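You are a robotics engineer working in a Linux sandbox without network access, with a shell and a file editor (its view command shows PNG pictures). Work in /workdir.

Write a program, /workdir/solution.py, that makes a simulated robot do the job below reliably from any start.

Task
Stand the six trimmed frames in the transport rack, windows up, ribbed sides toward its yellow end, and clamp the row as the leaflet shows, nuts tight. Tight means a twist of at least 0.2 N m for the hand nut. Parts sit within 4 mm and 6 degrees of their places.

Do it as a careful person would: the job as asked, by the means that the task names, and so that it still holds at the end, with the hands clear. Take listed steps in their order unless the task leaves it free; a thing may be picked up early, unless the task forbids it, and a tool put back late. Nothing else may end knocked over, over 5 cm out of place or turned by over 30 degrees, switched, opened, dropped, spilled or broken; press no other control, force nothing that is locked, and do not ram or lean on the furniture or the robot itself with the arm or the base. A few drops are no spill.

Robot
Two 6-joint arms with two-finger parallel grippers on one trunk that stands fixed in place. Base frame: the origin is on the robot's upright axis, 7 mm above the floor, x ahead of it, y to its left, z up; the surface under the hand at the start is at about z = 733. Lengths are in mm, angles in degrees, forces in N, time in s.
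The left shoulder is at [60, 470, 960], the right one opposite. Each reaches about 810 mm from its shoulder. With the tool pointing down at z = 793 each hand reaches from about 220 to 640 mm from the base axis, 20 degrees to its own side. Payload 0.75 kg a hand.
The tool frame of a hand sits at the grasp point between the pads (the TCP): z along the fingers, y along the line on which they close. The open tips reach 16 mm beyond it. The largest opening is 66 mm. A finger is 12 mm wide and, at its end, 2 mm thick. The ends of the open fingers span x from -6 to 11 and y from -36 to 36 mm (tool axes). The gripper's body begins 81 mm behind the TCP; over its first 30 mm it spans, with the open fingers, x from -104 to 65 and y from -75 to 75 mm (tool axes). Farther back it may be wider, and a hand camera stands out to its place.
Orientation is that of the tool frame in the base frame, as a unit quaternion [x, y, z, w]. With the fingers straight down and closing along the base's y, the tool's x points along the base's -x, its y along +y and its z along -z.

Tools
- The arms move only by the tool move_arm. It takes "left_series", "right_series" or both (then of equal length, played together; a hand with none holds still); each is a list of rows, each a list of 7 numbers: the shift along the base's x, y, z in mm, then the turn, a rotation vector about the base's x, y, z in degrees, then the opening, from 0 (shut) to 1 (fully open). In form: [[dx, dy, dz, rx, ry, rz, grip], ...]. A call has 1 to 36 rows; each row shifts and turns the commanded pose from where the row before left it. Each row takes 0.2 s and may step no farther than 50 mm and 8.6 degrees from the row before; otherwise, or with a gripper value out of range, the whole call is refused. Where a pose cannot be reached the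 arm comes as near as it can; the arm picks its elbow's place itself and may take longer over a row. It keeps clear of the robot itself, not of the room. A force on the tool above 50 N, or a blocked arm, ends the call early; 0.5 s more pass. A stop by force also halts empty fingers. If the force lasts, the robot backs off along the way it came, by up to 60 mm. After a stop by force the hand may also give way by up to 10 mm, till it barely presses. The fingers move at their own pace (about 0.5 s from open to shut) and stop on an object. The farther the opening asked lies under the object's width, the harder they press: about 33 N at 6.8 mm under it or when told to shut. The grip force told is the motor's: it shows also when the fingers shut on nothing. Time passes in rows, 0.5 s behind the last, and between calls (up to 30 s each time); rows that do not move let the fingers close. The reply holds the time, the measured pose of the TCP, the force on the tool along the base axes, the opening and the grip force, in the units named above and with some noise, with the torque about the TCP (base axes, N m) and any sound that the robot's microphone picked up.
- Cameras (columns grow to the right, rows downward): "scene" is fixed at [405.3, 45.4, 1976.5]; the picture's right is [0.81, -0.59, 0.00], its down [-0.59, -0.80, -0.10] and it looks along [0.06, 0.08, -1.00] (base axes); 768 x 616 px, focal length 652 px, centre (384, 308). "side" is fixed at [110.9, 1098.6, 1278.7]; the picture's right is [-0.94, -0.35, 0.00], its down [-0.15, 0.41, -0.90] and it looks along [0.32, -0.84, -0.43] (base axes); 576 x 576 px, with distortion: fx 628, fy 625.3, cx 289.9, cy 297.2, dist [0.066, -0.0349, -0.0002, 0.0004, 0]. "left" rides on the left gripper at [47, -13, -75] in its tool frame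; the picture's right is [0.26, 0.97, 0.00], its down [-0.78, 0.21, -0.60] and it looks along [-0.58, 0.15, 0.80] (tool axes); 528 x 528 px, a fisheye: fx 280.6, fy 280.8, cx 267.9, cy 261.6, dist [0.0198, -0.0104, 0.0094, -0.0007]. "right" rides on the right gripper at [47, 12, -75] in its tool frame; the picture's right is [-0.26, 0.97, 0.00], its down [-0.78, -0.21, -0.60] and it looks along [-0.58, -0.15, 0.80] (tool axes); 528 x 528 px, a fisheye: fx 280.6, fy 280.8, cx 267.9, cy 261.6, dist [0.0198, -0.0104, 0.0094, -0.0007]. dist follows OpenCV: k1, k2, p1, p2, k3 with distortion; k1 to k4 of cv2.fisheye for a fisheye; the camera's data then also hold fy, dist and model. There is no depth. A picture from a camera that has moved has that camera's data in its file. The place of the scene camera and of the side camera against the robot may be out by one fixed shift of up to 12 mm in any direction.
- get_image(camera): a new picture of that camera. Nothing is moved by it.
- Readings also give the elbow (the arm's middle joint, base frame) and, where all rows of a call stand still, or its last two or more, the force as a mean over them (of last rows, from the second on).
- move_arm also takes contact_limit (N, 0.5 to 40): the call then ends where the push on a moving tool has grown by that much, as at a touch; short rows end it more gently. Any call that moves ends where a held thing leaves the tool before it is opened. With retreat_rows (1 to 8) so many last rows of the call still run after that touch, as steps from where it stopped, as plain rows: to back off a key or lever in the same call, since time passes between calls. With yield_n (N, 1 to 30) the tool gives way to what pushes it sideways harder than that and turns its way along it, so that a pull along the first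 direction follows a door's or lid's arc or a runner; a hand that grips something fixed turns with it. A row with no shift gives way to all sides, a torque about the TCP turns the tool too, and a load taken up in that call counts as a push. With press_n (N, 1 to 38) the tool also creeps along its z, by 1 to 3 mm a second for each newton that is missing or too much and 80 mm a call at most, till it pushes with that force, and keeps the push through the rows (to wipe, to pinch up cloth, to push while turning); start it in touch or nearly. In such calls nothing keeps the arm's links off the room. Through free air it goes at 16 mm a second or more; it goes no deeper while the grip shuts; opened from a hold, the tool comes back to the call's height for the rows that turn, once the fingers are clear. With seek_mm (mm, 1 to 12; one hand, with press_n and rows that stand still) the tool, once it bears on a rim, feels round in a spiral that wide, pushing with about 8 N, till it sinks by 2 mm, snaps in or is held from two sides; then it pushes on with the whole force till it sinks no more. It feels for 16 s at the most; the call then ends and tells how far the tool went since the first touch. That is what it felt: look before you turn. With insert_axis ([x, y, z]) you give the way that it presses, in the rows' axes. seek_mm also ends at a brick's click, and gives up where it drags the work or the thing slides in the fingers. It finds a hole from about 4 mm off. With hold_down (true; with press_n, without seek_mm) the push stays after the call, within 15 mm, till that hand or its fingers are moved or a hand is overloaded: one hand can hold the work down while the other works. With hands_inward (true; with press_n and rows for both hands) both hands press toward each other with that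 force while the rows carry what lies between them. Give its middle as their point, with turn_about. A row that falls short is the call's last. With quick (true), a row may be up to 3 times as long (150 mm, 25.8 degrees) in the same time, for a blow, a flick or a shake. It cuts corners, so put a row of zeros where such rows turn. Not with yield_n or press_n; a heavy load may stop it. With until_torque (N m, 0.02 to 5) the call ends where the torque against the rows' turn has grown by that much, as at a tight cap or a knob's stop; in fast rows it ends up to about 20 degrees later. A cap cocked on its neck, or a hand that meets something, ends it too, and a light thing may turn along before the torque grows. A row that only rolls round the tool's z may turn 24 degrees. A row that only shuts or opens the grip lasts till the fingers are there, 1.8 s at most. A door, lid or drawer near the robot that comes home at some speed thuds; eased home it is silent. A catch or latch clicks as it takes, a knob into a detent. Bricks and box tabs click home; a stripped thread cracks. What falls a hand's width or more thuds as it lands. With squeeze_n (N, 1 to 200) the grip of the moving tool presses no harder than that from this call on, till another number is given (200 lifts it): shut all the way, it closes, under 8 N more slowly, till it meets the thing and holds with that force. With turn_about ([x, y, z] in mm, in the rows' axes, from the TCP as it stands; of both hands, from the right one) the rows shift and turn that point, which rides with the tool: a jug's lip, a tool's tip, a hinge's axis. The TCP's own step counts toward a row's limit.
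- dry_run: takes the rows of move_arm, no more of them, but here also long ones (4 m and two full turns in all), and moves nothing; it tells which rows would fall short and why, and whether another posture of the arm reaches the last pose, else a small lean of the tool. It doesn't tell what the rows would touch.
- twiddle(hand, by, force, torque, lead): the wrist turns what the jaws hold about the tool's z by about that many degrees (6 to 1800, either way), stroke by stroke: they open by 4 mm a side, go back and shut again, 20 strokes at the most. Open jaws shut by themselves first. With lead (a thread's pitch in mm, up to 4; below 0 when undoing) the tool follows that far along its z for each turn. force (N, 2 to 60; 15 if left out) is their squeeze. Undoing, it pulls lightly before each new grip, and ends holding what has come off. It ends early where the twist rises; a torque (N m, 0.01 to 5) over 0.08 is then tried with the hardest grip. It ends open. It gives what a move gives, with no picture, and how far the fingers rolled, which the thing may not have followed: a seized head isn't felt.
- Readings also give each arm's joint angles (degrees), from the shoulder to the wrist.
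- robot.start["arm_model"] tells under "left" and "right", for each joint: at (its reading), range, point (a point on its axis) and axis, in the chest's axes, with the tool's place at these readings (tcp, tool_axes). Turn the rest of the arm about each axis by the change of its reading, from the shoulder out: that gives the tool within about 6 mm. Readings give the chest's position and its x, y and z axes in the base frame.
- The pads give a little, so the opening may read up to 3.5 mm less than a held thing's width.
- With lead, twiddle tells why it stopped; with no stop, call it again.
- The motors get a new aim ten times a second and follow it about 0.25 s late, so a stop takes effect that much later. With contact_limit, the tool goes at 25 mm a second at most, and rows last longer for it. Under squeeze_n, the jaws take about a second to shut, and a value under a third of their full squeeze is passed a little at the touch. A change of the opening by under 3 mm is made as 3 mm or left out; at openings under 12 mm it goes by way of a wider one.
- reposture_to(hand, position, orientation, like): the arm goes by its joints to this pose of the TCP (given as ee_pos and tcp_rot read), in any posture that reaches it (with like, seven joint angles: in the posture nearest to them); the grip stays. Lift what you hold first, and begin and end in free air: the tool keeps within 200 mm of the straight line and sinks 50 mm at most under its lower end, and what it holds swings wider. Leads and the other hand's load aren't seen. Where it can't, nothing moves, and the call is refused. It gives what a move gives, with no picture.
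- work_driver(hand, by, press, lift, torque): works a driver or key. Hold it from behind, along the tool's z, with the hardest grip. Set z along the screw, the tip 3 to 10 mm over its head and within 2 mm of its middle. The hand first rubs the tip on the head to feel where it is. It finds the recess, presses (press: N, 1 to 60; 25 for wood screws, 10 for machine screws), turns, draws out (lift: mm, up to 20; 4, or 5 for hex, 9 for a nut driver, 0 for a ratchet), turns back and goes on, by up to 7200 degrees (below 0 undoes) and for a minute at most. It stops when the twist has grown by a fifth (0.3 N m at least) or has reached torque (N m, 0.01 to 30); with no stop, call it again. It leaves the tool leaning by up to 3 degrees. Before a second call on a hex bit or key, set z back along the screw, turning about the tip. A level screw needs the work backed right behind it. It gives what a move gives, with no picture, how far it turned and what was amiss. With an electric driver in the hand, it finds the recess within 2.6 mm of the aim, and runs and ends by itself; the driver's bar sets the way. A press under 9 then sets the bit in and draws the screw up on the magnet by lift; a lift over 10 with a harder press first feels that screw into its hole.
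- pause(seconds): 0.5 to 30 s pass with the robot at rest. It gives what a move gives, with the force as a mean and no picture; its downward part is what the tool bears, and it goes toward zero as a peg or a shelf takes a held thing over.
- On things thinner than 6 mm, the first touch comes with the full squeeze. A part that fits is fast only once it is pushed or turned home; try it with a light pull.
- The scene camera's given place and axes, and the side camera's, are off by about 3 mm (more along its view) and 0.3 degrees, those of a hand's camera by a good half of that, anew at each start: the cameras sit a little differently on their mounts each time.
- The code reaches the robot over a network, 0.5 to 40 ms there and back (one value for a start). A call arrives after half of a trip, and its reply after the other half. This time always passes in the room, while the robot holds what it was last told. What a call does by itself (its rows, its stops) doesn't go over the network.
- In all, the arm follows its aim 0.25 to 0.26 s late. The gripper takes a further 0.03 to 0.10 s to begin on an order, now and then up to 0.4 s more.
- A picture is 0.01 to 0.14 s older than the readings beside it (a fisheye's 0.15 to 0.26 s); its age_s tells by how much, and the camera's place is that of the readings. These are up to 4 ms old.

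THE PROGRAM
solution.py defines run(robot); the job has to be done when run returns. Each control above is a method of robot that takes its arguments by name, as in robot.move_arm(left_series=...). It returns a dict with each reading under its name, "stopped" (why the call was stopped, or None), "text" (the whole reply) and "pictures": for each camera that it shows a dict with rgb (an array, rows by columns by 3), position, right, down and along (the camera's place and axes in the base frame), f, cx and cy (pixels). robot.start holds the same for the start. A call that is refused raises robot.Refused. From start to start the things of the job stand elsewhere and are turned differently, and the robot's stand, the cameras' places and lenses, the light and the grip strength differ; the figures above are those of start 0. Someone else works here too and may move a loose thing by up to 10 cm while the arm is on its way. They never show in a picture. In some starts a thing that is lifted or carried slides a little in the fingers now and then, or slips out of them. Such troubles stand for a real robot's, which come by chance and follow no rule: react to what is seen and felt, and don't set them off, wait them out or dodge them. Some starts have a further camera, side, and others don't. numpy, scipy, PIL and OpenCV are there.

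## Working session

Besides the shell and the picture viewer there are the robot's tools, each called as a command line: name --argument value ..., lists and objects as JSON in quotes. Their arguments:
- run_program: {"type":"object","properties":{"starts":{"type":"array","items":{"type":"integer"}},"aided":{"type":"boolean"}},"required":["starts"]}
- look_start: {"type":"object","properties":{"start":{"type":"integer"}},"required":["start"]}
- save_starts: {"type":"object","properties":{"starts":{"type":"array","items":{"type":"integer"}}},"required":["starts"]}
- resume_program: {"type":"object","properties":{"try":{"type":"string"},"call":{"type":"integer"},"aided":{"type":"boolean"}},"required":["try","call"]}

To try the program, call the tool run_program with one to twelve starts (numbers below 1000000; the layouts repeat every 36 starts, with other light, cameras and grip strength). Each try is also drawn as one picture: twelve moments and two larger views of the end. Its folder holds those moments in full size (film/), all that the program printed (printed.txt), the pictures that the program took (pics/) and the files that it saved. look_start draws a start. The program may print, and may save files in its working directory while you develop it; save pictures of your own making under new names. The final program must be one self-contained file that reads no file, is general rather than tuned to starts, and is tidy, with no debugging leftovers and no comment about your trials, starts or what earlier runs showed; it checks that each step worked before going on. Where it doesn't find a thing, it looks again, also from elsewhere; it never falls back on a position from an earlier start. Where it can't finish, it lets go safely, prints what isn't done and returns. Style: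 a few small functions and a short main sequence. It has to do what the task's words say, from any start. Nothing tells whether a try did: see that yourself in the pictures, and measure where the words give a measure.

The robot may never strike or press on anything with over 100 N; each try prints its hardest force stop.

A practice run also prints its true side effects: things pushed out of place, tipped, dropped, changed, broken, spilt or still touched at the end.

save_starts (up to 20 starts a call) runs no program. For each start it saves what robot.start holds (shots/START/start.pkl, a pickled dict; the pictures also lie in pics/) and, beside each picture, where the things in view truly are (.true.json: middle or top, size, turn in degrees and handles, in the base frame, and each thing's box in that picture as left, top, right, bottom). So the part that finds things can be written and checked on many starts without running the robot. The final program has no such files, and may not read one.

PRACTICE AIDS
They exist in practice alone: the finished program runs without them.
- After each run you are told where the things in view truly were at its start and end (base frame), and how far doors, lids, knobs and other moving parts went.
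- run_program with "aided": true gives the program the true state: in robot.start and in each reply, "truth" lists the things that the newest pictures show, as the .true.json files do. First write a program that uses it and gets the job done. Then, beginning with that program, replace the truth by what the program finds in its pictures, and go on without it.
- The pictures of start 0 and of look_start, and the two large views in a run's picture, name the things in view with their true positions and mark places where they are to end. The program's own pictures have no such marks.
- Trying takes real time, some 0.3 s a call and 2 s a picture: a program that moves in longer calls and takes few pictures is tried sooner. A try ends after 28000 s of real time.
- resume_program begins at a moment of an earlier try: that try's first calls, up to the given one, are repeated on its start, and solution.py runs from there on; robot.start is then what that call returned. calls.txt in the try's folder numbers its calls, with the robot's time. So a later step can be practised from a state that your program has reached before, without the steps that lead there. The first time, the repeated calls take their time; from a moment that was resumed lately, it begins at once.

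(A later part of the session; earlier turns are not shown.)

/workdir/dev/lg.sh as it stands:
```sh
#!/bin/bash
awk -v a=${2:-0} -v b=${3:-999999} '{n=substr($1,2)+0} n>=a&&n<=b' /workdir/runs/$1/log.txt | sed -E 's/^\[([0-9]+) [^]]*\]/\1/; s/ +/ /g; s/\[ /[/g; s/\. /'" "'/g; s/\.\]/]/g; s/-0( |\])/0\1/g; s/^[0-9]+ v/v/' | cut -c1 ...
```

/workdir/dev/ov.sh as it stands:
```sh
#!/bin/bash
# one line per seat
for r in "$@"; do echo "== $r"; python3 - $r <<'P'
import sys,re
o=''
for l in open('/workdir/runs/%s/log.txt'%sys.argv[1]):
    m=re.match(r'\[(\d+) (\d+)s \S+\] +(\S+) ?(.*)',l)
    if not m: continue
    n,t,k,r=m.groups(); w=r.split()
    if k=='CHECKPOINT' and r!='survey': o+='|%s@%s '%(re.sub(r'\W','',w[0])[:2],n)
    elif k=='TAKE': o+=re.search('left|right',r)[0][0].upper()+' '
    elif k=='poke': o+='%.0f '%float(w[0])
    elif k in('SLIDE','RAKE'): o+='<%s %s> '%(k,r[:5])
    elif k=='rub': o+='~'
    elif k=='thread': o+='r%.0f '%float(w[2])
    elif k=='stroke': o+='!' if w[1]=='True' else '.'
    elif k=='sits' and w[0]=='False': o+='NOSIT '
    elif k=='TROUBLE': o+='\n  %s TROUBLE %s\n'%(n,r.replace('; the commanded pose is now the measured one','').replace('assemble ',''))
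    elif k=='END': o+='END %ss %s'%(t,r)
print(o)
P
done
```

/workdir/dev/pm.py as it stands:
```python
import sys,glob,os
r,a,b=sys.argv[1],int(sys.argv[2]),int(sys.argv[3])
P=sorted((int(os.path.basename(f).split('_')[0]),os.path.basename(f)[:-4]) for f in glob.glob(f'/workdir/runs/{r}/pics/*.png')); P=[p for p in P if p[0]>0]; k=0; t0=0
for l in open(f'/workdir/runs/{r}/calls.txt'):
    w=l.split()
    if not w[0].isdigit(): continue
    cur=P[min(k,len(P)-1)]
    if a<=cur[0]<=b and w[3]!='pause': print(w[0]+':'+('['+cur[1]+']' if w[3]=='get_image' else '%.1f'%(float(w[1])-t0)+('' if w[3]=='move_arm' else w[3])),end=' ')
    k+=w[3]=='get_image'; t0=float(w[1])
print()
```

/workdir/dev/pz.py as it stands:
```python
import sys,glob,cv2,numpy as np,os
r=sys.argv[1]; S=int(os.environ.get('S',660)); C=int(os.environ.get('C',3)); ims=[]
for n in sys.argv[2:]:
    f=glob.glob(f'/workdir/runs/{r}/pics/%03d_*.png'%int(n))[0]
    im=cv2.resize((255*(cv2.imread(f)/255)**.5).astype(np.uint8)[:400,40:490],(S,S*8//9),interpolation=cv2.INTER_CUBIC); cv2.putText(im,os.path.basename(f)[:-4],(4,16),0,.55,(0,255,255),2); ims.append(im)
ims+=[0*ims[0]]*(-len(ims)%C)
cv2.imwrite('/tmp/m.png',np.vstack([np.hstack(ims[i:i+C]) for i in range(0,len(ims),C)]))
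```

run_program --starts '[463,465,466,467,449,450,451,454,455,462,432,433]' --aided true

```text
start 463: the program ran to its end; ended at 3047 s after 1643 calls; force stops 0; side effects: none; picture: runs/048_start463/film.png
truly, at the start (base frame, mm): transport rack middle [530.0, -38.0, 833.0], turned 81.0 degrees; trimmed frame middle [483.0, 230.0, 813.0], turned 0.0 degrees; trimmed frame middle [481.0, 295.0, 813.0], turned -178.0 degrees; trimmed frame middle [484.0, 366.0, 813.0], turned -2.0 degrees; trimmed frame middle [513.0, 462.0, 813.0], turned 162.0 degrees; trimmed frame middle [351.0, -362.0, 756.0], turned 100.0 degrees; trimmed frame middle [583.0, -399.0, 756.0], turned 38.0 degrees; foam pad middle [339.0, 127.0, 783.0], turned 3.0 degrees; spacer tube middle [334.0, 451.0, 826.0], turned -96.0 degrees; foam pad middle [348.0, -98.0, 783.0], turned -5.0 degrees; spacer tube middle [328.0, 391.0, 826.0], turned -96.0 degrees; hold-down bar middle [276.0, -32.0, 746.0], turned -95.0 degrees; hand nut middle [306.0, 311.0, 746.0], turned -25.0 degrees; hand nut middle [638.0, 194.0, 746.0], turned -1.0 degrees; peg board middle [331.0, 421.0, 758.0], turned -96.0 degrees
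truly, at the end (base frame, mm): transport rack middle [525.0, -37.0, 833.0], turned 79.0 degrees; trimmed frame middle [529.0, -59.0, 826.0], turned 169.0 degrees; trimmed frame middle [537.0, -18.0, 826.0], turned 169.0 degrees; trimmed frame middle [545.0, 23.0, 826.0], turned 169.0 degrees; trimmed frame middle [554.0, 64.0, 826.0], turned 169.0 degrees; trimmed frame middle [521.0, -100.0, 826.0], turned 169.0 degrees; trimmed frame middle [512.0, -140.0, 826.0], turned 169.0 degrees; foam pad middle [553.0, 99.0, 796.0], turned 79.0 degrees; spacer tube middle [559.0, 128.0, 829.0], turned -111.0 degrees; foam pad middle [499.0, -173.0, 796.0], turned -101.0 degrees; spacer tube middle [493.0, -202.0, 829.0], turned -169.0 degrees; hold-down bar middle [526.0, -37.0, 909.0], turned -101.0 degrees; hand nut middle [559.0, 128.0, 925.0], turned 26.0 degrees; hand nut middle [492.0, -202.0, 925.0], turned -147.0 degrees; red knob middle [391.0, 844.0, 748.0], turned -91.0 degrees; spacer block middle [437.0, -855.0, 764.0], turned -91.0 degrees
Trouble: a nut is not where it should be
The row is clamped.

start 465: the program ran to its end; ended at 1064 s after 581 calls; force stops 0; side effects: none; picture: runs/048_start465/film.png
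truly, at the start (base frame, mm): transport rack middle [589.0, 53.0, 829.0], turned -84.0 degrees; trimmed frame middle [574.0, 294.0, 809.0], turned -2.0 degrees; trimmed frame middle [559.0, 363.0, 809.0], turned 178.0 degrees; trimmed frame middle [605.0, 422.0, 809.0], turned -4.0 degrees; trimmed frame middle [577.0, 490.0, 809.0], turned -180.0 degrees; trimmed frame middle [401.0, -274.0, 752.0], turned 94.0 degrees; trimmed frame middle [637.0, -307.0, 752.0], turned 131.0 degrees; foam pad middle [419.0, 171.0, 779.0], turned -8.0 degrees; spacer tube middle [402.0, 507.0, 822.0], turned -86.0 degrees; foam pad middle [410.0, -66.0, 779.0], turned 3.0 degrees; spacer tube middle [406.0, 447.0, 822.0], turned -86.0 degrees; hold-down bar middle [340.0, 40.0, 742.0], turned -94.0 degrees; hand nut middle [406.0, 311.0, 742.0], turned -95.0 degrees; hand nut middle [733.0, 490.0, 742.0], turned 150.0 degrees; peg board middle [404.0, 477.0, 754.0], turned -86.0 degrees
truly, at the end (base frame, mm): transport rack middle [589.0, 156.0, 829.0], turned -90.0 degrees; trimmed frame middle [412.0, 661.0, 752.0], turned -3.0 degrees; trimmed frame middle [581.0, 143.0, 777.0], turned 1.0 degrees; trimmed frame middle [673.0, 573.0, 809.0], turned 7.0 degrees; trimmed frame middle [577.0, 490.0, 809.0], turned -180.0 degrees; trimmed frame middle [401.0, -274.0, 752.0], turned 94.0 degrees; trimmed frame middle [637.0, -307.0, 752.0], turned 131.0 degrees; foam pad middle [419.0, 171.0, 779.0], turned -8.0 degrees; spacer tube middle [402.0, 506.0, 822.0], turned -86.0 degrees; foam pad middle [410.0, -66.0, 779.0], turned 3.0 degrees; spacer tube middle [406.0, 447.0, 822.0], turned -86.0 degrees; hold-down bar middle [340.0, 40.0, 742.0], turned -94.0 degrees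; hand nut middle [406.0, 311.0, 742.0], turned -95.0 degrees; hand nut middle [733.0, 490.0, 742.0], turned 150.0 degrees; peg board middle [404.0, 477.0, 754.0], turned -86.0 degrees
Trouble: a frame does not sit in its place
Trouble: a frame is not where it should be
Trouble: a frame is not to be seen
Trouble: a frame is not where it should be

start 466: the program ran to its end; ended at 2900 s after 1576 calls; force stops 0; side effects: none; picture: runs/048_start466/film.png
truly, at the start (base frame, mm): transport rack middle [569.0, 69.0, 838.0], turned -83.0 degrees; trimmed frame middle [546.0, 309.0, 818.0], turned 2.0 degrees; trimmed frame middle [549.0, 367.0, 818.0], turned -176.0 degrees; trimmed frame middle [524.0, 427.0, 818.0], turned -1.0 degrees; trimmed frame middle [612.0, 512.0, 818.0], turned -179.0 degrees; trimmed frame middle [413.0, -311.0, 761.0], turned -15.0 degrees; trimmed frame middle [734.0, -294.0, 761.0], turned 90.0 degrees; foam pad middle [393.0, 153.0, 788.0], turned 2.0 degrees; spacer tube middle [355.0, 413.0, 831.0], turned -94.0 degrees; foam pad middle [410.0, -93.0, 788.0], turned -8.0 degrees; spacer tube middle [351.0, 353.0, 831.0], turned -94.0 degrees; hold-down bar middle [339.0, 45.0, 751.0], turned 93.0 degrees; hand nut middle [328.0, 277.0, 751.0], turned 21.0 degrees; hand nut middle [390.0, 583.0, 751.0], turned -109.0 degrees; peg board middle [353.0, 383.0, 763.0], turned -94.0 degrees
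truly, at the end (base frame, mm): transport rack middle [567.0, 69.0, 838.0], turned -83.0 degrees; trimmed frame middle [549.0, 172.0, 831.0], turned 7.0 degrees; trimmed frame middle [554.0, 131.0, 831.0], turned 7.0 degrees; trimmed frame middle [559.0, 89.0, 831.0], turned 7.0 degrees; trimmed frame middle [564.0, 47.0, 831.0], turned 7.0 degrees; trimmed frame middle [574.0, -35.0, 831.0], turned 7.0 degrees; trimmed frame middle [567.0, 5.0, 831.0], turned 7.0 degrees; foam pad middle [552.0, 207.0, 801.0], turned 97.0 degrees; spacer tube middle [587.0, -97.0, 834.0], turned -118.0 degrees; foam pad middle [585.0, -68.0, 801.0], turned -83.0 degrees; spacer tube middle [547.0, 236.0, 834.0], turned -91.0 degrees; hold-down bar middle [567.0, 69.0, 914.0], turned 97.0 degrees; hand nut middle [547.0, 236.0, 930.0], turned 8.0 degrees; hand nut middle [587.0, -97.0, 930.0], turned 28.0 degrees
The row is clamped.

start 467: the program ran to its end; ended at 2804 s after 1495 calls; force stops 0; side effects: none; picture: runs/048_start467/film.png
truly, at the start (base frame, mm): transport rack middle [507.0, 42.0, 836.0], turned -79.0 degrees; trimmed frame middle [478.0, 266.0, 816.0], turned 11.0 degrees; trimmed frame middle [485.0, 363.0, 816.0], turned -180.0 degrees; trimmed frame middle [489.0, 442.0, 816.0], turned 5.0 degrees; trimmed frame middle [448.0, 552.0, 816.0], turned -160.0 degrees; trimmed frame middle [439.0, -350.0, 759.0], turned 101.0 degrees; trimmed frame middle [711.0, -334.0, 759.0], turned 42.0 degrees; foam pad middle [339.0, 200.0, 786.0], turned 2.0 degrees; spacer tube middle [276.0, 489.0, 830.0], turned -69.0 degrees; foam pad middle [378.0, -58.0, 786.0], turned 14.0 degrees; spacer tube middle [297.0, 433.0, 830.0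], turned -69.0 degrees; hold-down bar middle [305.0, 17.0, 749.0], turned -83.0 degrees; hand nut middle [299.0, 361.0, 749.0], turned 104.0 degrees; hand nut middle [643.0, 156.0, 749.0], turned 175.0 degrees; peg board middle [286.0, 461.0, 761.0], turned -69.0 degrees; leaflet middle [791.0, 188.0, 874.0], turned -76.0 degrees
truly, at the end (base frame, mm): transport rack middle [504.0, 42.0, 836.0], turned -79.0 degrees; trimmed frame middle [477.0, 143.0, 829.0], turned 11.0 degrees; trimmed frame middle [485.0, 102.0, 829.0], turned 11.0 degrees; trimmed frame middle [493.0, 61.0, 829.0], turned 12.0 degrees; trimmed frame middle [503.0, 20.0, 829.0], turned 11.0 degrees; trimmed frame middle [510.0, -20.0, 829.0], turned 12.0 degrees; trimmed frame middle [519.0, -61.0, 829.0], turned 12.0 degrees; foam pad middle [477.0, 178.0, 799.0], turned 101.0 degrees; spacer tube middle [538.0, -123.0, 833.0], turned -170.0 degrees; foam pad middle [532.0, -93.0, 799.0], turned -78.0 degrees; spacer tube middle [471.0, 206.0, 833.0], turned -98.0 degrees; hold-down bar middle [505.0, 42.0, 913.0], turned -79.0 degrees; hand nut middle [471.0, 207.0, 929.0], turned 75.0 degrees; hand nut middle [537.0, -123.0, 929.0], turned -84.0 degrees; red knob middle [279.0, 888.0, 751.0], turned 99.0 degrees; peg board middle [286.0, 462.0, 761.0], turned -69.0 degrees
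The row is clamped.

start 449: the program ran to its end; ended at 3073 s after 1683 calls; force stops 0; side effects: none; picture: runs/048_start449/film.png
truly, at the start (base frame, mm): transport rack middle [561.0, 67.0, 843.0], turned -97.0 degrees; trimmed frame middle [498.0, 311.0, 823.0], turned 5.0 degrees; trimmed frame middle [575.0, 373.0, 823.0], turned -179.0 degrees; trimmed frame middle [568.0, 446.0, 823.0], turned -2.0 degrees; trimmed frame middle [566.0, 537.0, 823.0], turned -172.0 degrees; trimmed frame middle [386.0, -390.0, 766.0], turned -108.0 degrees; trimmed frame middle [672.0, -322.0, 766.0], turned -46.0 degrees; foam pad middle [375.0, 180.0, 793.0], turned 1.0 degrees; spacer tube middle [301.0, 459.0, 836.0], turned -79.0 degrees; foam pad middle [398.0, -108.0, 793.0], turned 4.0 degrees; spacer tube middle [312.0, 400.0, 836.0], turned -79.0 degrees; hold-down bar middle [313.0, -12.0, 756.0], turned 88.0 degrees; hand nut middle [322.0, 243.0, 756.0], turned 85.0 degrees; hand nut middle [334.0, 555.0, 756.0], turned -99.0 degrees; peg board middle [306.0, 430.0, 768.0], turned -79.0 degrees
truly, at the end (base frame, mm): transport rack middle [537.0, 65.0, 843.0], turned -96.0 degrees; trimmed frame middle [542.0, 169.0, 836.0], turned -6.0 degrees; trimmed frame middle [537.0, 128.0, 836.0], turned -6.0 degrees; trimmed frame middle [533.0, 86.0, 836.0], turned -6.0 degrees; trimmed frame middle [528.0, 44.0, 836.0], turned -6.0 degrees; trimmed frame middle [519.0, -38.0, 836.0], turned -6.0 degrees; trimmed frame middle [523.0, 2.0, 836.0], turned -6.0 degrees; foam pad middle [553.0, 203.0, 806.0], turned 83.0 degrees; spacer tube middle [518.0, -102.0, 839.0], turned 153.0 degrees; foam pad middle [522.0, -73.0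, 806.0], turned -96.0 degrees; spacer tube middle [556.0, 232.0, 839.0], turned -88.0 degrees; hold-down bar middle [537.0, 64.0, 919.0], turned 84.0 degrees; hand nut middle [555.0, 232.0, 935.0], turned 93.0 degrees; hand nut middle [519.0, -102.0, 935.0], turned -127.0 degrees; peg board middle [308.0, 431.0, 768.0], turned -79.0 degrees; spacer block middle [510.0, -780.0, 774.0], turned -89.0 degrees
Trouble: a nut is not where it should be
The row is clamped.

start 450: the program ran to its end; ended at 3185 s after 1715 calls; force stops 0; side effects: none; picture: runs/048_start450/film.png
truly, at the start (base frame, mm): transport rack middle [483.0, -93.0, 834.0], turned -101.0 degrees; trimmed frame middle [589.0, 147.0, 814.0], turned -9.0 degrees; trimmed frame middle [548.0, 222.0, 814.0], turned 169.0 degrees; trimmed frame middle [584.0, 302.0, 814.0], turned -14.0 degrees; trimmed frame middle [684.0, 380.0, 814.0], turned 149.0 degrees; trimmed frame middle [316.0, -364.0, 757.0], turned -5.0 degrees; trimmed frame middle [576.0, -501.0, 757.0], turned -22.0 degrees; foam pad middle [389.0, 92.0, 784.0], turned -12.0 degrees; spacer tube middle [413.0, 370.0, 827.0], turned -119.0 degrees; foam pad middle [343.0, -107.0, 784.0], turned -14.0 degrees; spacer tube middle [384.0, 317.0, 827.0], turned -119.0 degrees; hold-down bar middle [310.0, 68.0, 747.0], turned 83.0 degrees; hand nut middle [518.0, 465.0, 747.0], turned 174.0 degrees; hand nut middle [653.0, 68.0, 747.0], turned 145.0 degrees; red knob middle [563.0, 780.0, 749.0], turned -101.0 degrees; brown sample box left front ear middle [535.0, 965.0, 740.0], turned to -0.0 degrees (shut 90.0, open 0.0)
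truly, at the end (base frame, mm): transport rack middle [483.0, -92.0, 834.0], turned -101.0 degrees; trimmed frame middle [497.0, 12.0, 827.0], turned -11.0 degrees; trimmed frame middle [487.0, -29.0, 827.0], turned -11.0 degrees; trimmed frame middle [480.0, -71.0, 827.0], turned -11.0 degrees; trimmed frame middle [473.0, -112.0, 827.0], turned -11.0 degrees; trimmed frame middle [465.0, -152.0, 827.0], turned -11.0 degrees; trimmed frame middle [457.0, -194.0, 827.0], turned -12.0 degrees; foam pad middle [510.0, 44.0, 797.0], turned 78.0 degrees; spacer tube middle [451.0, -257.0, 830.0], turned -18.0 degrees; foam pad middle [458.0, -229.0, 797.0], turned -101.0 degrees; spacer tube middle [516.0, 73.0, 830.0], turned -114.0 degrees; hold-down bar middle [484.0, -92.0, 910.0], turned 79.0 degrees; hand nut middle [516.0, 73.0, 926.0], turned 109.0 degrees; hand nut middle [451.0, -257.0, 926.0], turned -60.0 degrees; spacer block middle [310.0, -901.0, 765.0], turned -101.0 degrees
truly, parts that move: brown sample box left front ear turns from 90 (shut) to 0 (open) degrees: -0 at the start, -0 to -0 on the way, -0 at the end
Trouble: a frame is not where it should be
Trouble: a nut is not where it should be
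The row is clamped.

start 451: the program ran to its end; ended at 3214 s after 1761 calls; force stops 1, the hardest at 55 N; side effects: none; picture: runs/048_start451/film.png
truly, at the start (base frame, mm): transport rack middle [563.0, -15.0, 828.0], turned -72.0 degrees; trimmed frame middle [454.0, 205.0, 808.0], turned 18.0 degrees; trimmed frame middle [441.0, 272.0, 808.0], turned -167.0 degrees; trimmed frame middle [419.0, 331.0, 808.0], turned 12.0 degrees; trimmed frame middle [455.0, 423.0, 808.0], turned -173.0 degrees; trimmed frame middle [481.0, -390.0, 751.0], turned -52.0 degrees; trimmed frame middle [702.0, -364.0, 751.0], turned 96.0 degrees; foam pad middle [398.0, 35.0, 778.0], turned 10.0 degrees; spacer tube middle [217.0, 316.0, 821.0], turned -83.0 degrees; foam pad middle [411.0, -170.0, 778.0], turned 5.0 degrees; spacer tube middle [224.0, 257.0, 821.0], turned -83.0 degrees; hold-down bar middle [310.0, -53.0, 741.0], turned -80.0 degrees; hand nut middle [245.0, 411.0, 741.0], turned 2.0 degrees; hand nut middle [280.0, 172.0, 741.0], turned 131.0 degrees; peg board middle [221.0, 286.0, 753.0], turned -83.0 degrees
truly, at the end (base frame, mm): transport rack middle [562.0, -12.0, 828.0], turned -71.0 degrees; trimmed frame middle [523.0, 85.0, 821.0], turned 19.0 degrees; trimmed frame middle [535.0, 45.0, 821.0], turned 19.0 degrees; trimmed frame middle [549.0, 6.0, 821.0], turned 19.0 degrees; trimmed frame middle [563.0, -33.0, 821.0], turned 19.0 degrees; trimmed frame middle [590.0, -114.0, 821.0], turned 19.0 degrees; trimmed frame middle [576.0, -73.0, 821.0], turned 19.0 degrees; foam pad middle [518.0, 119.0, 791.0], turned 109.0 degrees; spacer tube middle [616.0, -171.0, 824.0], turned 131.0 degrees; foam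 pad middle [606.0, -143.0, 791.0], turned -71.0 degrees; spacer tube middle [508.0, 147.0, 824.0], turned -65.0 degrees; hold-down bar middle [562.0, -13.0, 905.0], turned -71.0 degrees; hand nut middle [616.0, -171.0, 921.0], turned -112.0 degrees; hand nut middle [507.0, 147.0, 921.0], turned 115.0 degrees; red knob middle [203.0, 765.0, 743.0], turned -76.0 degrees; white cog middle [309.0, 797.0, 743.0], turned 104.0 degrees
Trouble: no hand gets a hold that lets a nut go in
Trouble: stopped in row 5 (right hand): the force on the tool passed its limit at 55 N (the readings are from after the stop); the commanded pose is now the measured one
The row is clamped.

start 454: the program ran to its end; ended at 2915 s after 1526 calls; force stops 0; side effects: none; picture: runs/048_start454/film.png
truly, at the start (base frame, mm): transport rack middle [550.0, -13.0, 838.0], turned -78.0 degrees; trimmed frame middle [456.0, 202.0, 818.0], turned 8.0 degrees; trimmed frame middle [475.0, 272.0, 818.0], turned -168.0 degrees; trimmed frame middle [436.0, 338.0, 818.0], turned 12.0 degrees; trimmed frame middle [489.0, 450.0, 818.0], turned -145.0 degrees; trimmed frame middle [479.0, -457.0, 761.0], turned -59.0 degrees; trimmed frame middle [693.0, -325.0, 761.0], turned 91.0 degrees; foam pad middle [364.0, 40.0, 788.0], turned 7.0 degrees; spacer tube middle [267.0, 380.0, 832.0], turned -91.0 degrees; foam pad middle [434.0, -205.0, 788.0], turned 2.0 degrees; spacer tube middle [266.0, 320.0, 832.0], turned -91.0 degrees; hold-down bar middle [319.0, -86.0, 751.0], turned -82.0 degrees; hand nut middle [284.0, 187.0, 751.0], turned -1.0 degrees; hand nut middle [246.0, 243.0, 751.0], turned 77.0 degrees; peg board middle [267.0, 350.0, 763.0], turned -91.0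 degrees
truly, at the end (base frame, mm): transport rack middle [539.0, -12.0, 838.0], turned -79.0 degrees; trimmed frame middle [511.0, 89.0, 831.0], turned 11.0 degrees; trimmed frame middle [521.0, 48.0, 831.0], turned 11.0 degrees; trimmed frame middle [528.0, 7.0, 831.0], turned 11.0 degrees; trimmed frame middle [537.0, -34.0, 831.0], turned 11.0 degrees; trimmed frame middle [554.0, -116.0, 831.0], turned 11.0 degrees; trimmed frame middle [546.0, -75.0, 831.0], turned 11.0 degrees; foam pad middle [512.0, 124.0, 801.0], turned 101.0 degrees; spacer tube middle [572.0, -177.0, 835.0], turned 45.0 degrees; foam pad middle [567.0, -148.0, 801.0], turned -78.0 degrees; spacer tube middle [505.0, 152.0, 835.0], turned -96.0 degrees; hold-down bar middle [539.0, -12.0, 915.0], turned -79.0 degrees; hand nut middle [506.0, 152.0, 931.0], turned -11.0 degrees; hand nut middle [572.0, -177.0, 931.0], turned 66.0 degrees; red knob middle [228.0, 777.0, 753.0], turned -77.0 degrees; white cog middle [334.0, 808.0, 753.0], turned -77.0 degrees
The row is clamped.

start 455: the program ran to its end; ended at 3010 s after 1663 calls; force stops 0; side effects: none; picture: runs/048_start455/film.png
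truly, at the start (base frame, mm): transport rack middle [540.0, -116.0, 826.0], turned -99.0 degrees; trimmed frame middle [561.0, 137.0, 806.0], turned -10.0 degrees; trimmed frame middle [595.0, 203.0, 806.0], turned 160.0 degrees; trimmed frame middle [590.0, 275.0, 806.0], turned -13.0 degrees; trimmed frame middle [576.0, 344.0, 806.0], turned 169.0 degrees; trimmed frame middle [295.0, -419.0, 749.0], turned -94.0 degrees; trimmed frame middle [517.0, -514.0, 749.0], turned 76.0 degrees; foam pad middle [380.0, 38.0, 776.0], turned -17.0 degrees; spacer tube middle [392.0, 329.0, 819.0], turned -104.0 degrees; foam pad middle [364.0, -175.0, 776.0], turned 1.0 degrees; spacer tube middle [377.0, 271.0, 819.0], turned -104.0 degrees; hold-down bar middle [310.0, -8.0, 739.0], turned -103.0 degrees; hand nut middle [622.0, 438.0, 739.0], turned -138.0 degrees; hand nut middle [424.0, 167.0, 739.0], turned -113.0 degrees; leaflet middle [778.0, -193.0, 864.0], turned -101.0 degrees; red knob middle [600.0, 766.0, 741.0], turned -103.0 degrees
truly, at the end (base frame, mm): transport rack middle [542.0, -115.0, 826.0], turned -99.0 degrees; trimmed frame middle [553.0, -11.0, 819.0], turned -9.0 degrees; trimmed frame middle [544.0, -52.0, 819.0], turned -9.0 degrees; trimmed frame middle [540.0, -94.0, 819.0], turned -9.0 degrees; trimmed frame middle [532.0, -135.0, 819.0], turned -10.0 degrees; trimmed frame middle [518.0, -218.0, 819.0], turned -10.0 degrees; trimmed frame middle [526.0, -177.0, 819.0], turned -9.0 degrees; foam pad middle [565.0, 22.0, 789.0], turned 80.0 degrees; spacer tube middle [515.0, -281.0, 822.0], turned 144.0 degrees; foam pad middle [520.0, -252.0, 789.0], turned -99.0 degrees; spacer tube middle [570.0, 51.0, 822.0], turned -179.0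 degrees; hold-down bar middle [542.0, -115.0, 902.0], turned -100.0 degrees; hand nut middle [515.0, -281.0, 918.0], turned -174.0 degrees; hand nut middle [569.0, 51.0, 918.0], turned 166.0 degrees; spacer block middle [286.0, -904.0, 757.0], turned -103.0 degrees
Trouble: stopped in row 8 (right hand): the held thing left the tool; the commanded pose is now the measured one
The row is clamped.

start 462: the program ran to its end; ended at 3072 s after 1629 calls; force stops 0; side effects: none; picture: runs/048_start462/film.png
truly, at the start (base frame, mm): transport rack middle [540.0, 69.0, 833.0], turned -65.0 degrees; trimmed frame middle [456.0, 298.0, 813.0], turned 11.0 degrees; trimmed frame middle [459.0, 370.0, 813.0], turned -170.0 degrees; trimmed frame middle [448.0, 436.0, 813.0], turned 14.0 degrees; trimmed frame middle [477.0, 529.0, 813.0], turned -161.0 degrees; trimmed frame middle [414.0, -281.0, 756.0], turned 101.0 degrees; trimmed frame middle [712.0, -325.0, 756.0], turned 135.0 degrees; foam pad middle [338.0, 139.0, 783.0], turned 10.0 degrees; spacer tube middle [250.0, 383.0, 826.0], turned -69.0 degrees; foam pad middle [379.0, -60.0, 783.0], turned 5.0 degrees; spacer tube middle [272.0, 326.0, 826.0], turned -69.0 degrees; hold-down bar middle [298.0, 14.0, 746.0], turned -85.0 degrees; hand nut middle [295.0, 263.0, 746.0], turned 106.0 degrees; hand nut middle [277.0, 581.0, 746.0], turned -102.0 degrees; peg board middle [261.0, 354.0, 758.0], turned -69.0 degrees
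truly, at the end (base frame, mm): transport rack middle [542.0, 60.0, 833.0], turned -66.0 degrees; trimmed frame middle [494.0, 153.0, 826.0], turned 24.0 degrees; trimmed frame middle [511.0, 114.0, 826.0], turned 24.0 degrees; trimmed frame middle [528.0, 77.0, 826.0], turned 24.0 degrees; trimmed frame middle [545.0, 39.0, 826.0], turned 24.0 degrees; trimmed frame middle [563.0, 1.0, 826.0], turned 24.0 degrees; trimmed frame middle [580.0, -37.0, 826.0], turned 24.0 degrees; foam pad middle [486.0, 186.0, 796.0], turned 114.0 degrees; spacer tube middle [611.0, -94.0, 829.0], turned -150.0 degrees; foam pad middle [600.0, -66.0, 796.0], turned -66.0 degrees; spacer tube middle [474.0, 213.0, 829.0], turned -63.0 degrees; hold-down bar middle [542.0, 59.0, 909.0], turned -66.0 degrees; hand nut middle [473.0, 213.0, 925.0], turned 110.0 degrees; hand nut middle [611.0, -93.0, 925.0], turned 117.0 degrees; red knob middle [253.0, 884.0, 748.0], turned -80.0 degrees
The row is clamped.

start 432: the program ran to its end; ended at 2636 s after 1399 calls; force stops 0; side effects: none; picture: runs/048_start432/film.png
truly, at the start (base frame, mm): transport rack middle [503.0, 78.0, 828.0], turned -92.0 degrees; trimmed frame middle [507.0, 354.0, 808.0], turned -6.0 degrees; trimmed frame middle [461.0, 425.0, 808.0], turned 177.0 degrees; trimmed frame middle [478.0, 510.0, 808.0], turned -3.0 degrees; trimmed frame middle [521.0, 621.0, 808.0], turned 157.0 degrees; trimmed frame middle [366.0, -274.0, 751.0], turned 96.0 degrees; trimmed frame middle [642.0, -257.0, 751.0], turned -22.0 degrees; foam pad middle [362.0, 228.0, 778.0], turned -1.0 degrees; spacer tube middle [319.0, 591.0, 821.0], turned -88.0 degrees; foam pad middle [367.0, 23.0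, 778.0], turned 1.0 degrees; spacer tube middle [321.0, 531.0, 821.0], turned -88.0 degrees; hold-down bar middle [306.0, 116.0, 741.0], turned -85.0 degrees; hand nut middle [283.0, 351.0, 741.0], turned -136.0 degrees; hand nut middle [312.0, 415.0, 741.0], turned 14.0 degrees; peg board middle [320.0, 561.0, 753.0], turned -88.0 degrees
truly, at the end (base frame, mm): transport rack middle [499.0, 78.0, 828.0], turned -92.0 degrees; trimmed frame middle [497.0, 182.0, 821.0], turned -2.0 degrees; trimmed frame middle [495.0, 140.0, 821.0], turned -2.0 degrees; trimmed frame middle [494.0, 98.0, 821.0], turned -2.0 degrees; trimmed frame middle [492.0, 56.0, 821.0], turned -2.0 degrees; trimmed frame middle [490.0, -26.0, 821.0], turned -2.0 degrees; trimmed frame middle [490.0, 14.0, 821.0], turned -2.0 degrees; foam pad middle [505.0, 216.0, 791.0], turned 87.0 degrees; spacer tube middle [493.0, -90.0, 824.0], turned -60.0 degrees; foam pad middle [494.0, -61.0, 791.0], turned -92.0 degrees; spacer tube middle [506.0, 245.0, 824.0], turned -130.0 degrees; hold-down bar middle [500.0, 78.0, 904.0], turned -92.0 degrees; hand nut middle [505.0, 245.0, 920.0], turned -123.0 degrees; hand nut middle [493.0, -90.0, 920.0], turned -136.0 degrees; peg board middle [319.0, 561.0, 753.0], turned -88.0 degrees; spacer block middle [499.0, -713.0, 759.0], turned -89.0 degrees
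The row is clamped.

start 433: the program ran to its end; ended at 2857 s after 1520 calls; force stops 0; side effects: none; picture: runs/048_start433/film.png
truly, at the start (base frame, mm): transport rack middle [516.0, 12.0, 832.0], turned -74.0 degrees; trimmed frame middle [480.0, 289.0, 812.0], turned 4.0 degrees; trimmed frame middle [438.0, 353.0, 812.0], turned -168.0 degrees; trimmed frame middle [414.0, 426.0, 812.0], turned 12.0 degrees; trimmed frame middle [428.0, 511.0, 812.0], turned -174.0 degrees; trimmed frame middle [405.0, -390.0, 755.0], turned 99.0 degrees; trimmed frame middle [677.0, -321.0, 755.0], turned -160.0 degrees; foam pad middle [280.0, 139.0, 782.0], turned 12.0 degrees; spacer tube middle [230.0, 444.0, 826.0], turned -59.0 degrees; foam pad middle [338.0, -49.0, 782.0], turned -4.0 degrees; spacer tube middle [261.0, 393.0, 826.0], turned -59.0 degrees; hold-down bar middle [244.0, 37.0, 745.0], turned -83.0 degrees; hand nut middle [218.0, 254.0, 745.0], turned 105.0 degrees; hand nut middle [342.0, 239.0, 745.0], turned 112.0 degrees; peg board middle [245.0, 419.0, 757.0], turned -59.0 degrees; leaflet middle [750.0, 84.0, 870.0], turned -83.0 degrees
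truly, at the end (base frame, mm): transport rack middle [512.0, 9.0, 832.0], turned -75.0 degrees; trimmed frame middle [478.0, 109.0, 825.0], turned 16.0 degrees; trimmed frame middle [489.0, 67.0, 825.0], turned 15.0 degrees; trimmed frame middle [500.0, 27.0, 825.0], turned 15.0 degrees; trimmed frame middle [511.0, -12.0, 825.0], turned 15.0 degrees; trimmed frame middle [533.0, -93.0, 825.0], turned 15.0 degrees; trimmed frame middle [522.0, -53.0, 825.0], turned 16.0 degrees; foam pad middle [474.0, 143.0, 795.0], turned 105.0 degrees; spacer tube middle [556.0, -153.0, 829.0], turned -94.0 degrees; foam pad middle [549.0, -125.0, 795.0], turned -74.0 degrees; spacer tube middle [468.0, 171.0, 829.0], turned -67.0 degrees; hold-down bar middle [512.0, 8.0, 909.0], turned 105.0 degrees; hand nut middle [556.0, -153.0, 926.0], turned 86.0 degrees; hand nut middle [467.0, 171.0, 925.0], turned 9.0 degrees; red knob middle [243.0, 883.0, 747.0], turned 98.0 degrees
The row is clamped.
```

```bash
cd /workdir; dev/ov.sh $(ls runs | grep ^048) | cut -c1-420
```

```text
== 048_start432
|fr@55 L 0 |fr@102 L 0 |fr@157 L 1 |fr@212 L 1 |fr@266 R L 2 |fr@341 R 0 |pa@393 L -2 |pa@449 R -0 |tu@509 L 0 |tu@570 L R ~1 |ba@692 L ~1 |nu@747 L 0 r-5 |nu@800 L ~9 ~0 r-0 |ti@893 .......!!|ti@1105 .........!.....!|ti@1362 .!END 2636s cpu 379
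== 048_start433
|fr@55 L ~0 |fr@113 L ~0 |fr@175 L 0 |fr@236 L R 2 |fr@315 R R ~12 ~0 |fr@424 R -0 |pa@481 L -2 |pa@556 R ~3 |tu@616 L ~178 ~~0 |tu@702 L R 0 |ba@828 L 1 |nu@885 L ~-0 r-2 |nu@943 L R ~0 r-1 |ti@1029 .......!!|ti@1243 ...............!!|ti@1483 .!END 2857s cpu 409
== 048_start449
|fr@55 L -0 |fr@113 L L 1 |fr@190 L 2 |fr@243 L L 0 |fr@325 R L 1 |fr@404 R -0 |pa@462 L L ~-1 |pa@540 R -1 |tu@595 L 1 |tu@658 L R ~1 <SLIDE [-30.> |ba@814 L ~19 ~1 |nu@894 L ~0 r-0 |nu@950 L R 
  1007 TROUBLE a nut is not where it should be @ put_in fetch take seize confirm
|nu@1063 R 0 r-0 |ti@1127 ..............!|ti@1376 .................!!|ti@1654 .!END 3073s cpu 433
== 048_start450
|fr@55 
  80 TROUBLE a frame is not where it should be @ put_in fetch choose examine confirm
|fr@135 L ~1 |fr@199 L R 16 0 L |fr@318 L ~9 1 |fr@408 L R 1 |fr@484 R -1 |fr@541 R 0 |pa@600 L ~0 |pa@664 R 0 |tu@725 L ~0 |tu@786 L R 1 |ba@923 R ~1 |nu@970 L ~0 r-0 |nu@1024 L 
  1057 TROUBLE a nut is not where it should be @ put_in fetch take seize confirm
|nu@1111 L R 0 r-0 |ti@1187 ..................!|ti@1472 .......!!|ti@1689 .!END 3185s cpu 530
== 048_start451
|fr@55 L -0 |fr@111 L ~0 |fr@174 L R -0 |fr@273 L R ~0 |fr@355 R -0 |fr@413 R 0 |pa@470 L -1 |pa@531 R ~-0 |tu@589 L ~0 |tu@652 L R ~2 |ba@768 R L 1 |nu@844 L 0 r-4 |nu@895 L R 
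  1017 TROUBLE no hand gets a hold that lets a nut go in @ fill put_in fetch
|nu@1092 R 
  1117 TROUBLE stopped in row 5 (right hand): the force on the tool passed its limit at 55 N (the readings are from after the stop) @ seize settle glide follow play
|nu@1173 R ~0 r-7 |ti@1228 .......!!|ti@1445 ....................!|ti@1724 .!END 3214s cpu 483
== 048_start454
|fr@55 L 1 |fr@111 L 0 |fr@162 L 16 ~12 ~0 |fr@260 L R 16 -1 |fr@349 R -0 |fr@419 R -0 |pa@478 L 1 |pa@542 R -0 |tu@600 L ~0 |tu@659 L R ~0 <SLIDE [-15.> |ba@814 L ~~~2 |nu@872 L -0 r-9 |nu@929 L R ~-0 r-3 |ti@1002 .......!!|ti@1226 ...............!!|ti@1489 .!END 2915s cpu 439
== 048_start455
|fr@55 L ~1 |fr@117 L R 16 ~0 |fr@213 L R ~1 |fr@290 L R 0 |fr@369 R 
  391 TROUBLE stopped in row 8 (right hand): the held thing left the tool @ fetch take glide follow play
|fr@446 R R -0 |fr@524 R -1 |pa@582 L -1 |pa@635 R -2 |tu@691 L ~0 |tu@750 L R ~~-0 |ba@878 R 1 |nu@928 L ~1 r-0 |nu@988 L R -1 r-4 |ti@1064 ...........................!|ti@1424 .......!!|ti@1640 .!END 3010s cpu 436
== 048_start462
|fr@55 L 0 |fr@116 L ~12 ~0 |fr@192 L -0 |fr@245 L R -0 |fr@321 R -0 |fr@375 R R 2 |pa@469 R L -2 |pa@548 R -0 |tu@611 L ~-0 |tu@674 L R ~~~~~9 ~~~~1 |ba@840 L ~1 |nu@896 L -0 r-3 |nu@947 L R ~0 r0 |ti@1024 .......!!|ti@1240 ...........................!|ti@1591 .!END 3072s cpu 414
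== 048_start463
|fr@55 R R 0 |fr@137 R R 2 |fr@228 L R 0 |fr@302 L -0 |fr@358 L ~1 |fr@417 L -0 |pa@479 R -1 |pa@535 L -1 |tu@589 L R ~0 |tu@689 L ~-0 |ba@808 R ~~10 ~1 |nu@886 
  914 TROUBLE a nut is not where it should be @ put_in fetch choose examine confirm
|nu@969 L R -0 r-2 |nu@1044 L ~0 r-0 |ti@1101 .......!!|ti@1314 .................!!|ti@1593 .
  1631 TROUBLE stopped in row 3 (right hand): the held thing left the tool @ tighten turn_nut follow play
!!END 3047s cpu 462
== 048_start465
|fr@55 L ~0 |fr@113 L L 16 1 NOSIT NOSIT NOSIT 
  224 TROUBLE a frame does not sit in its place @ fill
|fr@280 L L 
  371 TROUBLE a frame is not where it should be @ put_in fetch take seize confirm

  425 TROUBLE a frame is not to be seen @ look_around
|fr@480 L 
  542 TROUBLE a frame is not where it should be @ fill put_in insert hover confirm
END 1064s cpu 309
== 048_start466
|fr@55 L -0 |fr@113 L -0 |fr@170 L ~9 ~1 |fr@251 L L -0 |fr@337 R 1 |fr@402 R 0 |pa@448 L L -2 |pa@533 R -1 |tu@592 L ~177 ~~0 |tu@680 L R ~1 |ba@798 L ~~1 |nu@856 L ~-0 r-5 |nu@916 L R ~0 r0 |ti@986 .......!!|ti@1203 .......................!..!|ti@1538 .!END 2900s cpu 382
== 048_start467
L |fr@86 L 0 |fr@142 L 1 |fr@218 L 0 |fr@269 L 0 |fr@328 R -0 |fr@383 R -0 |pa@443 L L -0 |pa@517 R -0 |tu@586 L 181 1 |tu@664 L R ~0 |ba@788 L ~1 |nu@848 L ~1 r-2 |nu@899 L R 0 r-0 |ti@975 .......!!|ti@1194 ...............!!|ti@1458 .!END 2804s cpu 393
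```

```bash
cd /workdir && W=200 dev/lg.sh 048_start465 113 430
```

```text
v0113_7 sits lr rack 0.91 moved 2.2 0.3 err [-4.2 7.4 1.2 0 0 0.3]
v0113_8 sits lr frame 0.92 moved 0.2 0.1 err [-0.7 -1.6 -0.8 0 0.1 0 ]
113 sits True [-104.7 1.2 87.2] true [-104 2.8 88 ] 90 90.0
113 FILLED frame cpu 71 mem 326
113 CHECKPOINT ('frame', -63.0)
119 try 170 0.89
119 try -31 0.22
v0119_9 examine ll frame 0.99 moved 0.7 0.2 err [-0.7 -2.6 0 0 0 0.9]
119 TAKE frame [555 369 810] left at[0 57 -10] z[0.3 0 -0.9] y[0 1 0] c0.1 [15 24 95 -7 41 18]
v0126_0 approach l frame 0.93 moved 0.1 0.1 err [-0.8 -2.9 0 0 0 0.8]
v0132_1 take l frame 0.93 moved 0.5 0.3 err [-0.6 -3.1 -0.4 -0.6 -0.5 0.4]
132 taken open 16.2 off [-0.2 0.3 -0.1] [-0.3 0.1 -0.1]
132 EXCHANGE ('table', 3.5, [431.0, 370.0, 810.0], 'left at[0 57 -10] z[0.3 0 -0.9] y[0.1 1 0 ] c0.0', 'left at[0 57 -10] z[-0.5 0 -0.9] y[0.1 1 0 ] c1.1')
v0136_2 carry l frame 0.90 moved 0.6 0.1 err [0.7 -3.1 -0.4 0.3 0.1 0.4]
145 TAKE frame [431 370 810] left at[0 57 -10] z[-0.5 0 -0.9] y[0.1 1 0 ] c1.1 [14 34 81 5 94 9]
v0149_3 approach l frame 0.84 moved 1.4 0.3 err [0.1 -3.7 0 0 0 0.6]
v0155_4 take l frame 0.94 moved 1.0 0.8 err [-0.1 -4.7 -1.3 -0.7 -0.2 0.4]
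155 taken open 16.2 off [0.3 -0.1 0.4] [0.8 -0.2 0.2]
155 INSERT left [40 47 55 -25 60 -125]
v0169_5 insert rrl rack 0.80 moved 0.6 0.2 err [-4.9 7.5 1 0 0 0.4]
v0169_6 insert rrl frame 0.76 moved 0.6 0.3 err [-1.1 -1.1 0.1 -0.9 0.3 -0.1]
177 poke 16.0 [0.9 -2.1]
v0187_7 insert rrl rack 0.89 moved 0.5 0.1 err [-4.6 7.6 1.1 0 0 0.4]
v0187_8 insert rrl frame 0.84 moved 0.5 0.2 err [-1.1 -1.3 0.5 -0.2 0 -0.2]
197 poke 0.9 [0.5 1.9]
v0209_9 sits lr rack 0.55++ moved 0.9 0.0 err [-5.3 7.3 1.2 0 0 0.5]
v0209_0 sits lr frame 0.95++ moved 41.7 0.3 err [0.5 -1.8 -0.3 0.3 -0.2 0 ]
209 sits False [-104.6 0.1 87.8] true [-105.1 2 88 ] 90 90.0
v0217_1 sits ll rack 0.71 moved 0.3 0.0 err [-5.2 7.2 1.2 0 0 0.4]
v0217_2 sits ll frame 0.76 moved 0.4 0.2 err [0.3 -1.7 -0.8 0.1 0 0.3]
217 sits False [-104.9 0.3 87.2] true [-105.1 2 88 ] 90 90.0
v0224_3 sits lr rack 0.80 moved 0.7 0.0 err [-5.6 7.7 1.2 0 0 0.4]
v0224_4 sits lr frame 0.92 moved 0.2 0.3 err [-0.1 -1.8 -0.3 0 0.4 0.2]
224 sits False [-105.2 0.2 87.7] true [-105.1 2 88 ] 90 90.0
224 TROUBLE a frame does not sit in its place @ assemble fill
224 WITHDRAW left None
226 WITHDRAW right None
227 CHECKPOINT survey
v0280_5 look_around sll rack 0.83 moved 0.8 0.1 err [-5 7.1 1.2 0 0 0.3]
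280 FOUND ra9/0 fr1/0 le? ba1/0 pa1/0 pa2/0 bo4/0 nu3/0 tu4/0 tu5/0 nu4/0 fr0/0 fr2/0 fr3/0 fr4/0 fr2/0
280 CHECKPOINT ('frame', -63.0)
289 try 63 0.61
v0289_6 examine ll frame 0.73 moved 2.0 0.6 err [-1.1 -3 2.3 0.1 -2 -0.2]
289 TAKE frame [584 164 825] left at[-82 30 -12] z[0.1 -0.9 -0.3] y[-1 -0.1 0 ] c3.7 [14 40 100 93 63 42]
v0296_7 approach l frame 0.68 moved 0.0 0.0 err [-1.1 -3 2.3 0.1 -2 -0.2]
v0308_8 take ll frame 0.72 moved 2.7 1.2 err [1.6 -2.4 1.6 -0.3 -1.3 0.7]
v0314_9 approach l frame 0.63 moved 0.0 0.0 err [1.6 -2.4 1.6 -0.3 -1.3 0.7]
v0320_0 take l frame 0.81 moved 3.8 1.5 err [-1.1 -0.9 0.2 -1.4 0.7 0.9]
320 taken open 13.5 off [2.3 -0.6 1.8] [-0.3 1.5 -0.2]
320 EXCHANGE ('table', 3.5, [421.0, 583.0, 810.0], 'left at[-81 32 -9] z[0 -0.9 -0.3] y[-1 0 0] c0.0', 'left at[0 57 -10] z[0.3 0 -0.9] y[0 1 0] c1.1')
v0326_1 carry l frame 0.21 moved 0.0 0.0 err None
v0332_2 carry rrl frame 0.53++ moved 2.6 7.9 err None
340 TAKE frame [421 583 810] left at[0 57 -10] z[0.3 0 -0.9] y[0 1 0] c1.1 [-23 5 125 14 32 -32]
v0346_3 approach l frame 0.01 moved 0.0 0.0 err None
v0356_4 take ll frame 0.12++ moved 0.0 0.0 err None
v0363_5 take ll frame 0.10++ moved 0.0 0.0 err None
v0371_6 take ll frame 0.13++ moved 0.0 0.0 err None
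371 TROUBLE a frame is not where it should be @ put_in fetch take seize confirm
371 WITHDRAW left None
372 WITHDRAW right None
372 CHECKPOINT survey
v0425_7 look_around sll rack 0.68++ moved 102.7 6.0 err [-5.7 5.2 1.1 0 0 0.3]
425 TROUBLE a frame is not to be seen @ look_around
425 WITHDRAW left None
426 WITHDRAW right None
427 CHECKPOINT survey
```

```bash
cd /workdir && python3 dev/pm.py 048_start465 200 260; cat dev/rv.py | head -20
```

```text
170:4.9 171:1.1 172:1.2 173:1.1 174:1.2 175:1.2 176:1.1 177:1.2 178:1.3 179:1.7 180:3.9 182:[212_right] 183:2.7 185:[216_right] 187:[218_left] 188:5.0 189:1.2 190:1.1 191:1.2 192:1.1 193:1.1 194:1.1 195:1.2 196:1.7 197:1.6 198:1.3 199:1.1 200:1.2 201:1.5 202:2.9 203:2.8 204:1.5 206:[238_left] 207:3.6 209:[241_right] 210:11.7 211:4.6 213:[246_left] 214:3.0 215:3.0 217:[250_left] 218:8.0 219:1.7 221:[255_left] 222:5.1 224:[258_right] 
exec(open('/workdir/dev/lib.py').read())
rows=[]
for f in sys.argv[1:]:
    w,shots,t,doubts,who=rec(f); e0=terr(t); fit=_spot(shots,t,doubts); print(f,who,t.kind,'%.2f'%fit,e0,terr(t))
    rows.append([zoom(s,t,int(os.environ.get('S',620))) for s in shots])
if os.environ.get('C'): a=sum(rows,[]); c=int(os.environ['C']); rows=[a[i:i+c] for i in range(0,len(a),c)]
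sheet(rows)
```

```bash
cd /workdir; python3 dev/pz.py 048_start465 212 216 218 238 241 246
```

```text
(no output)
```

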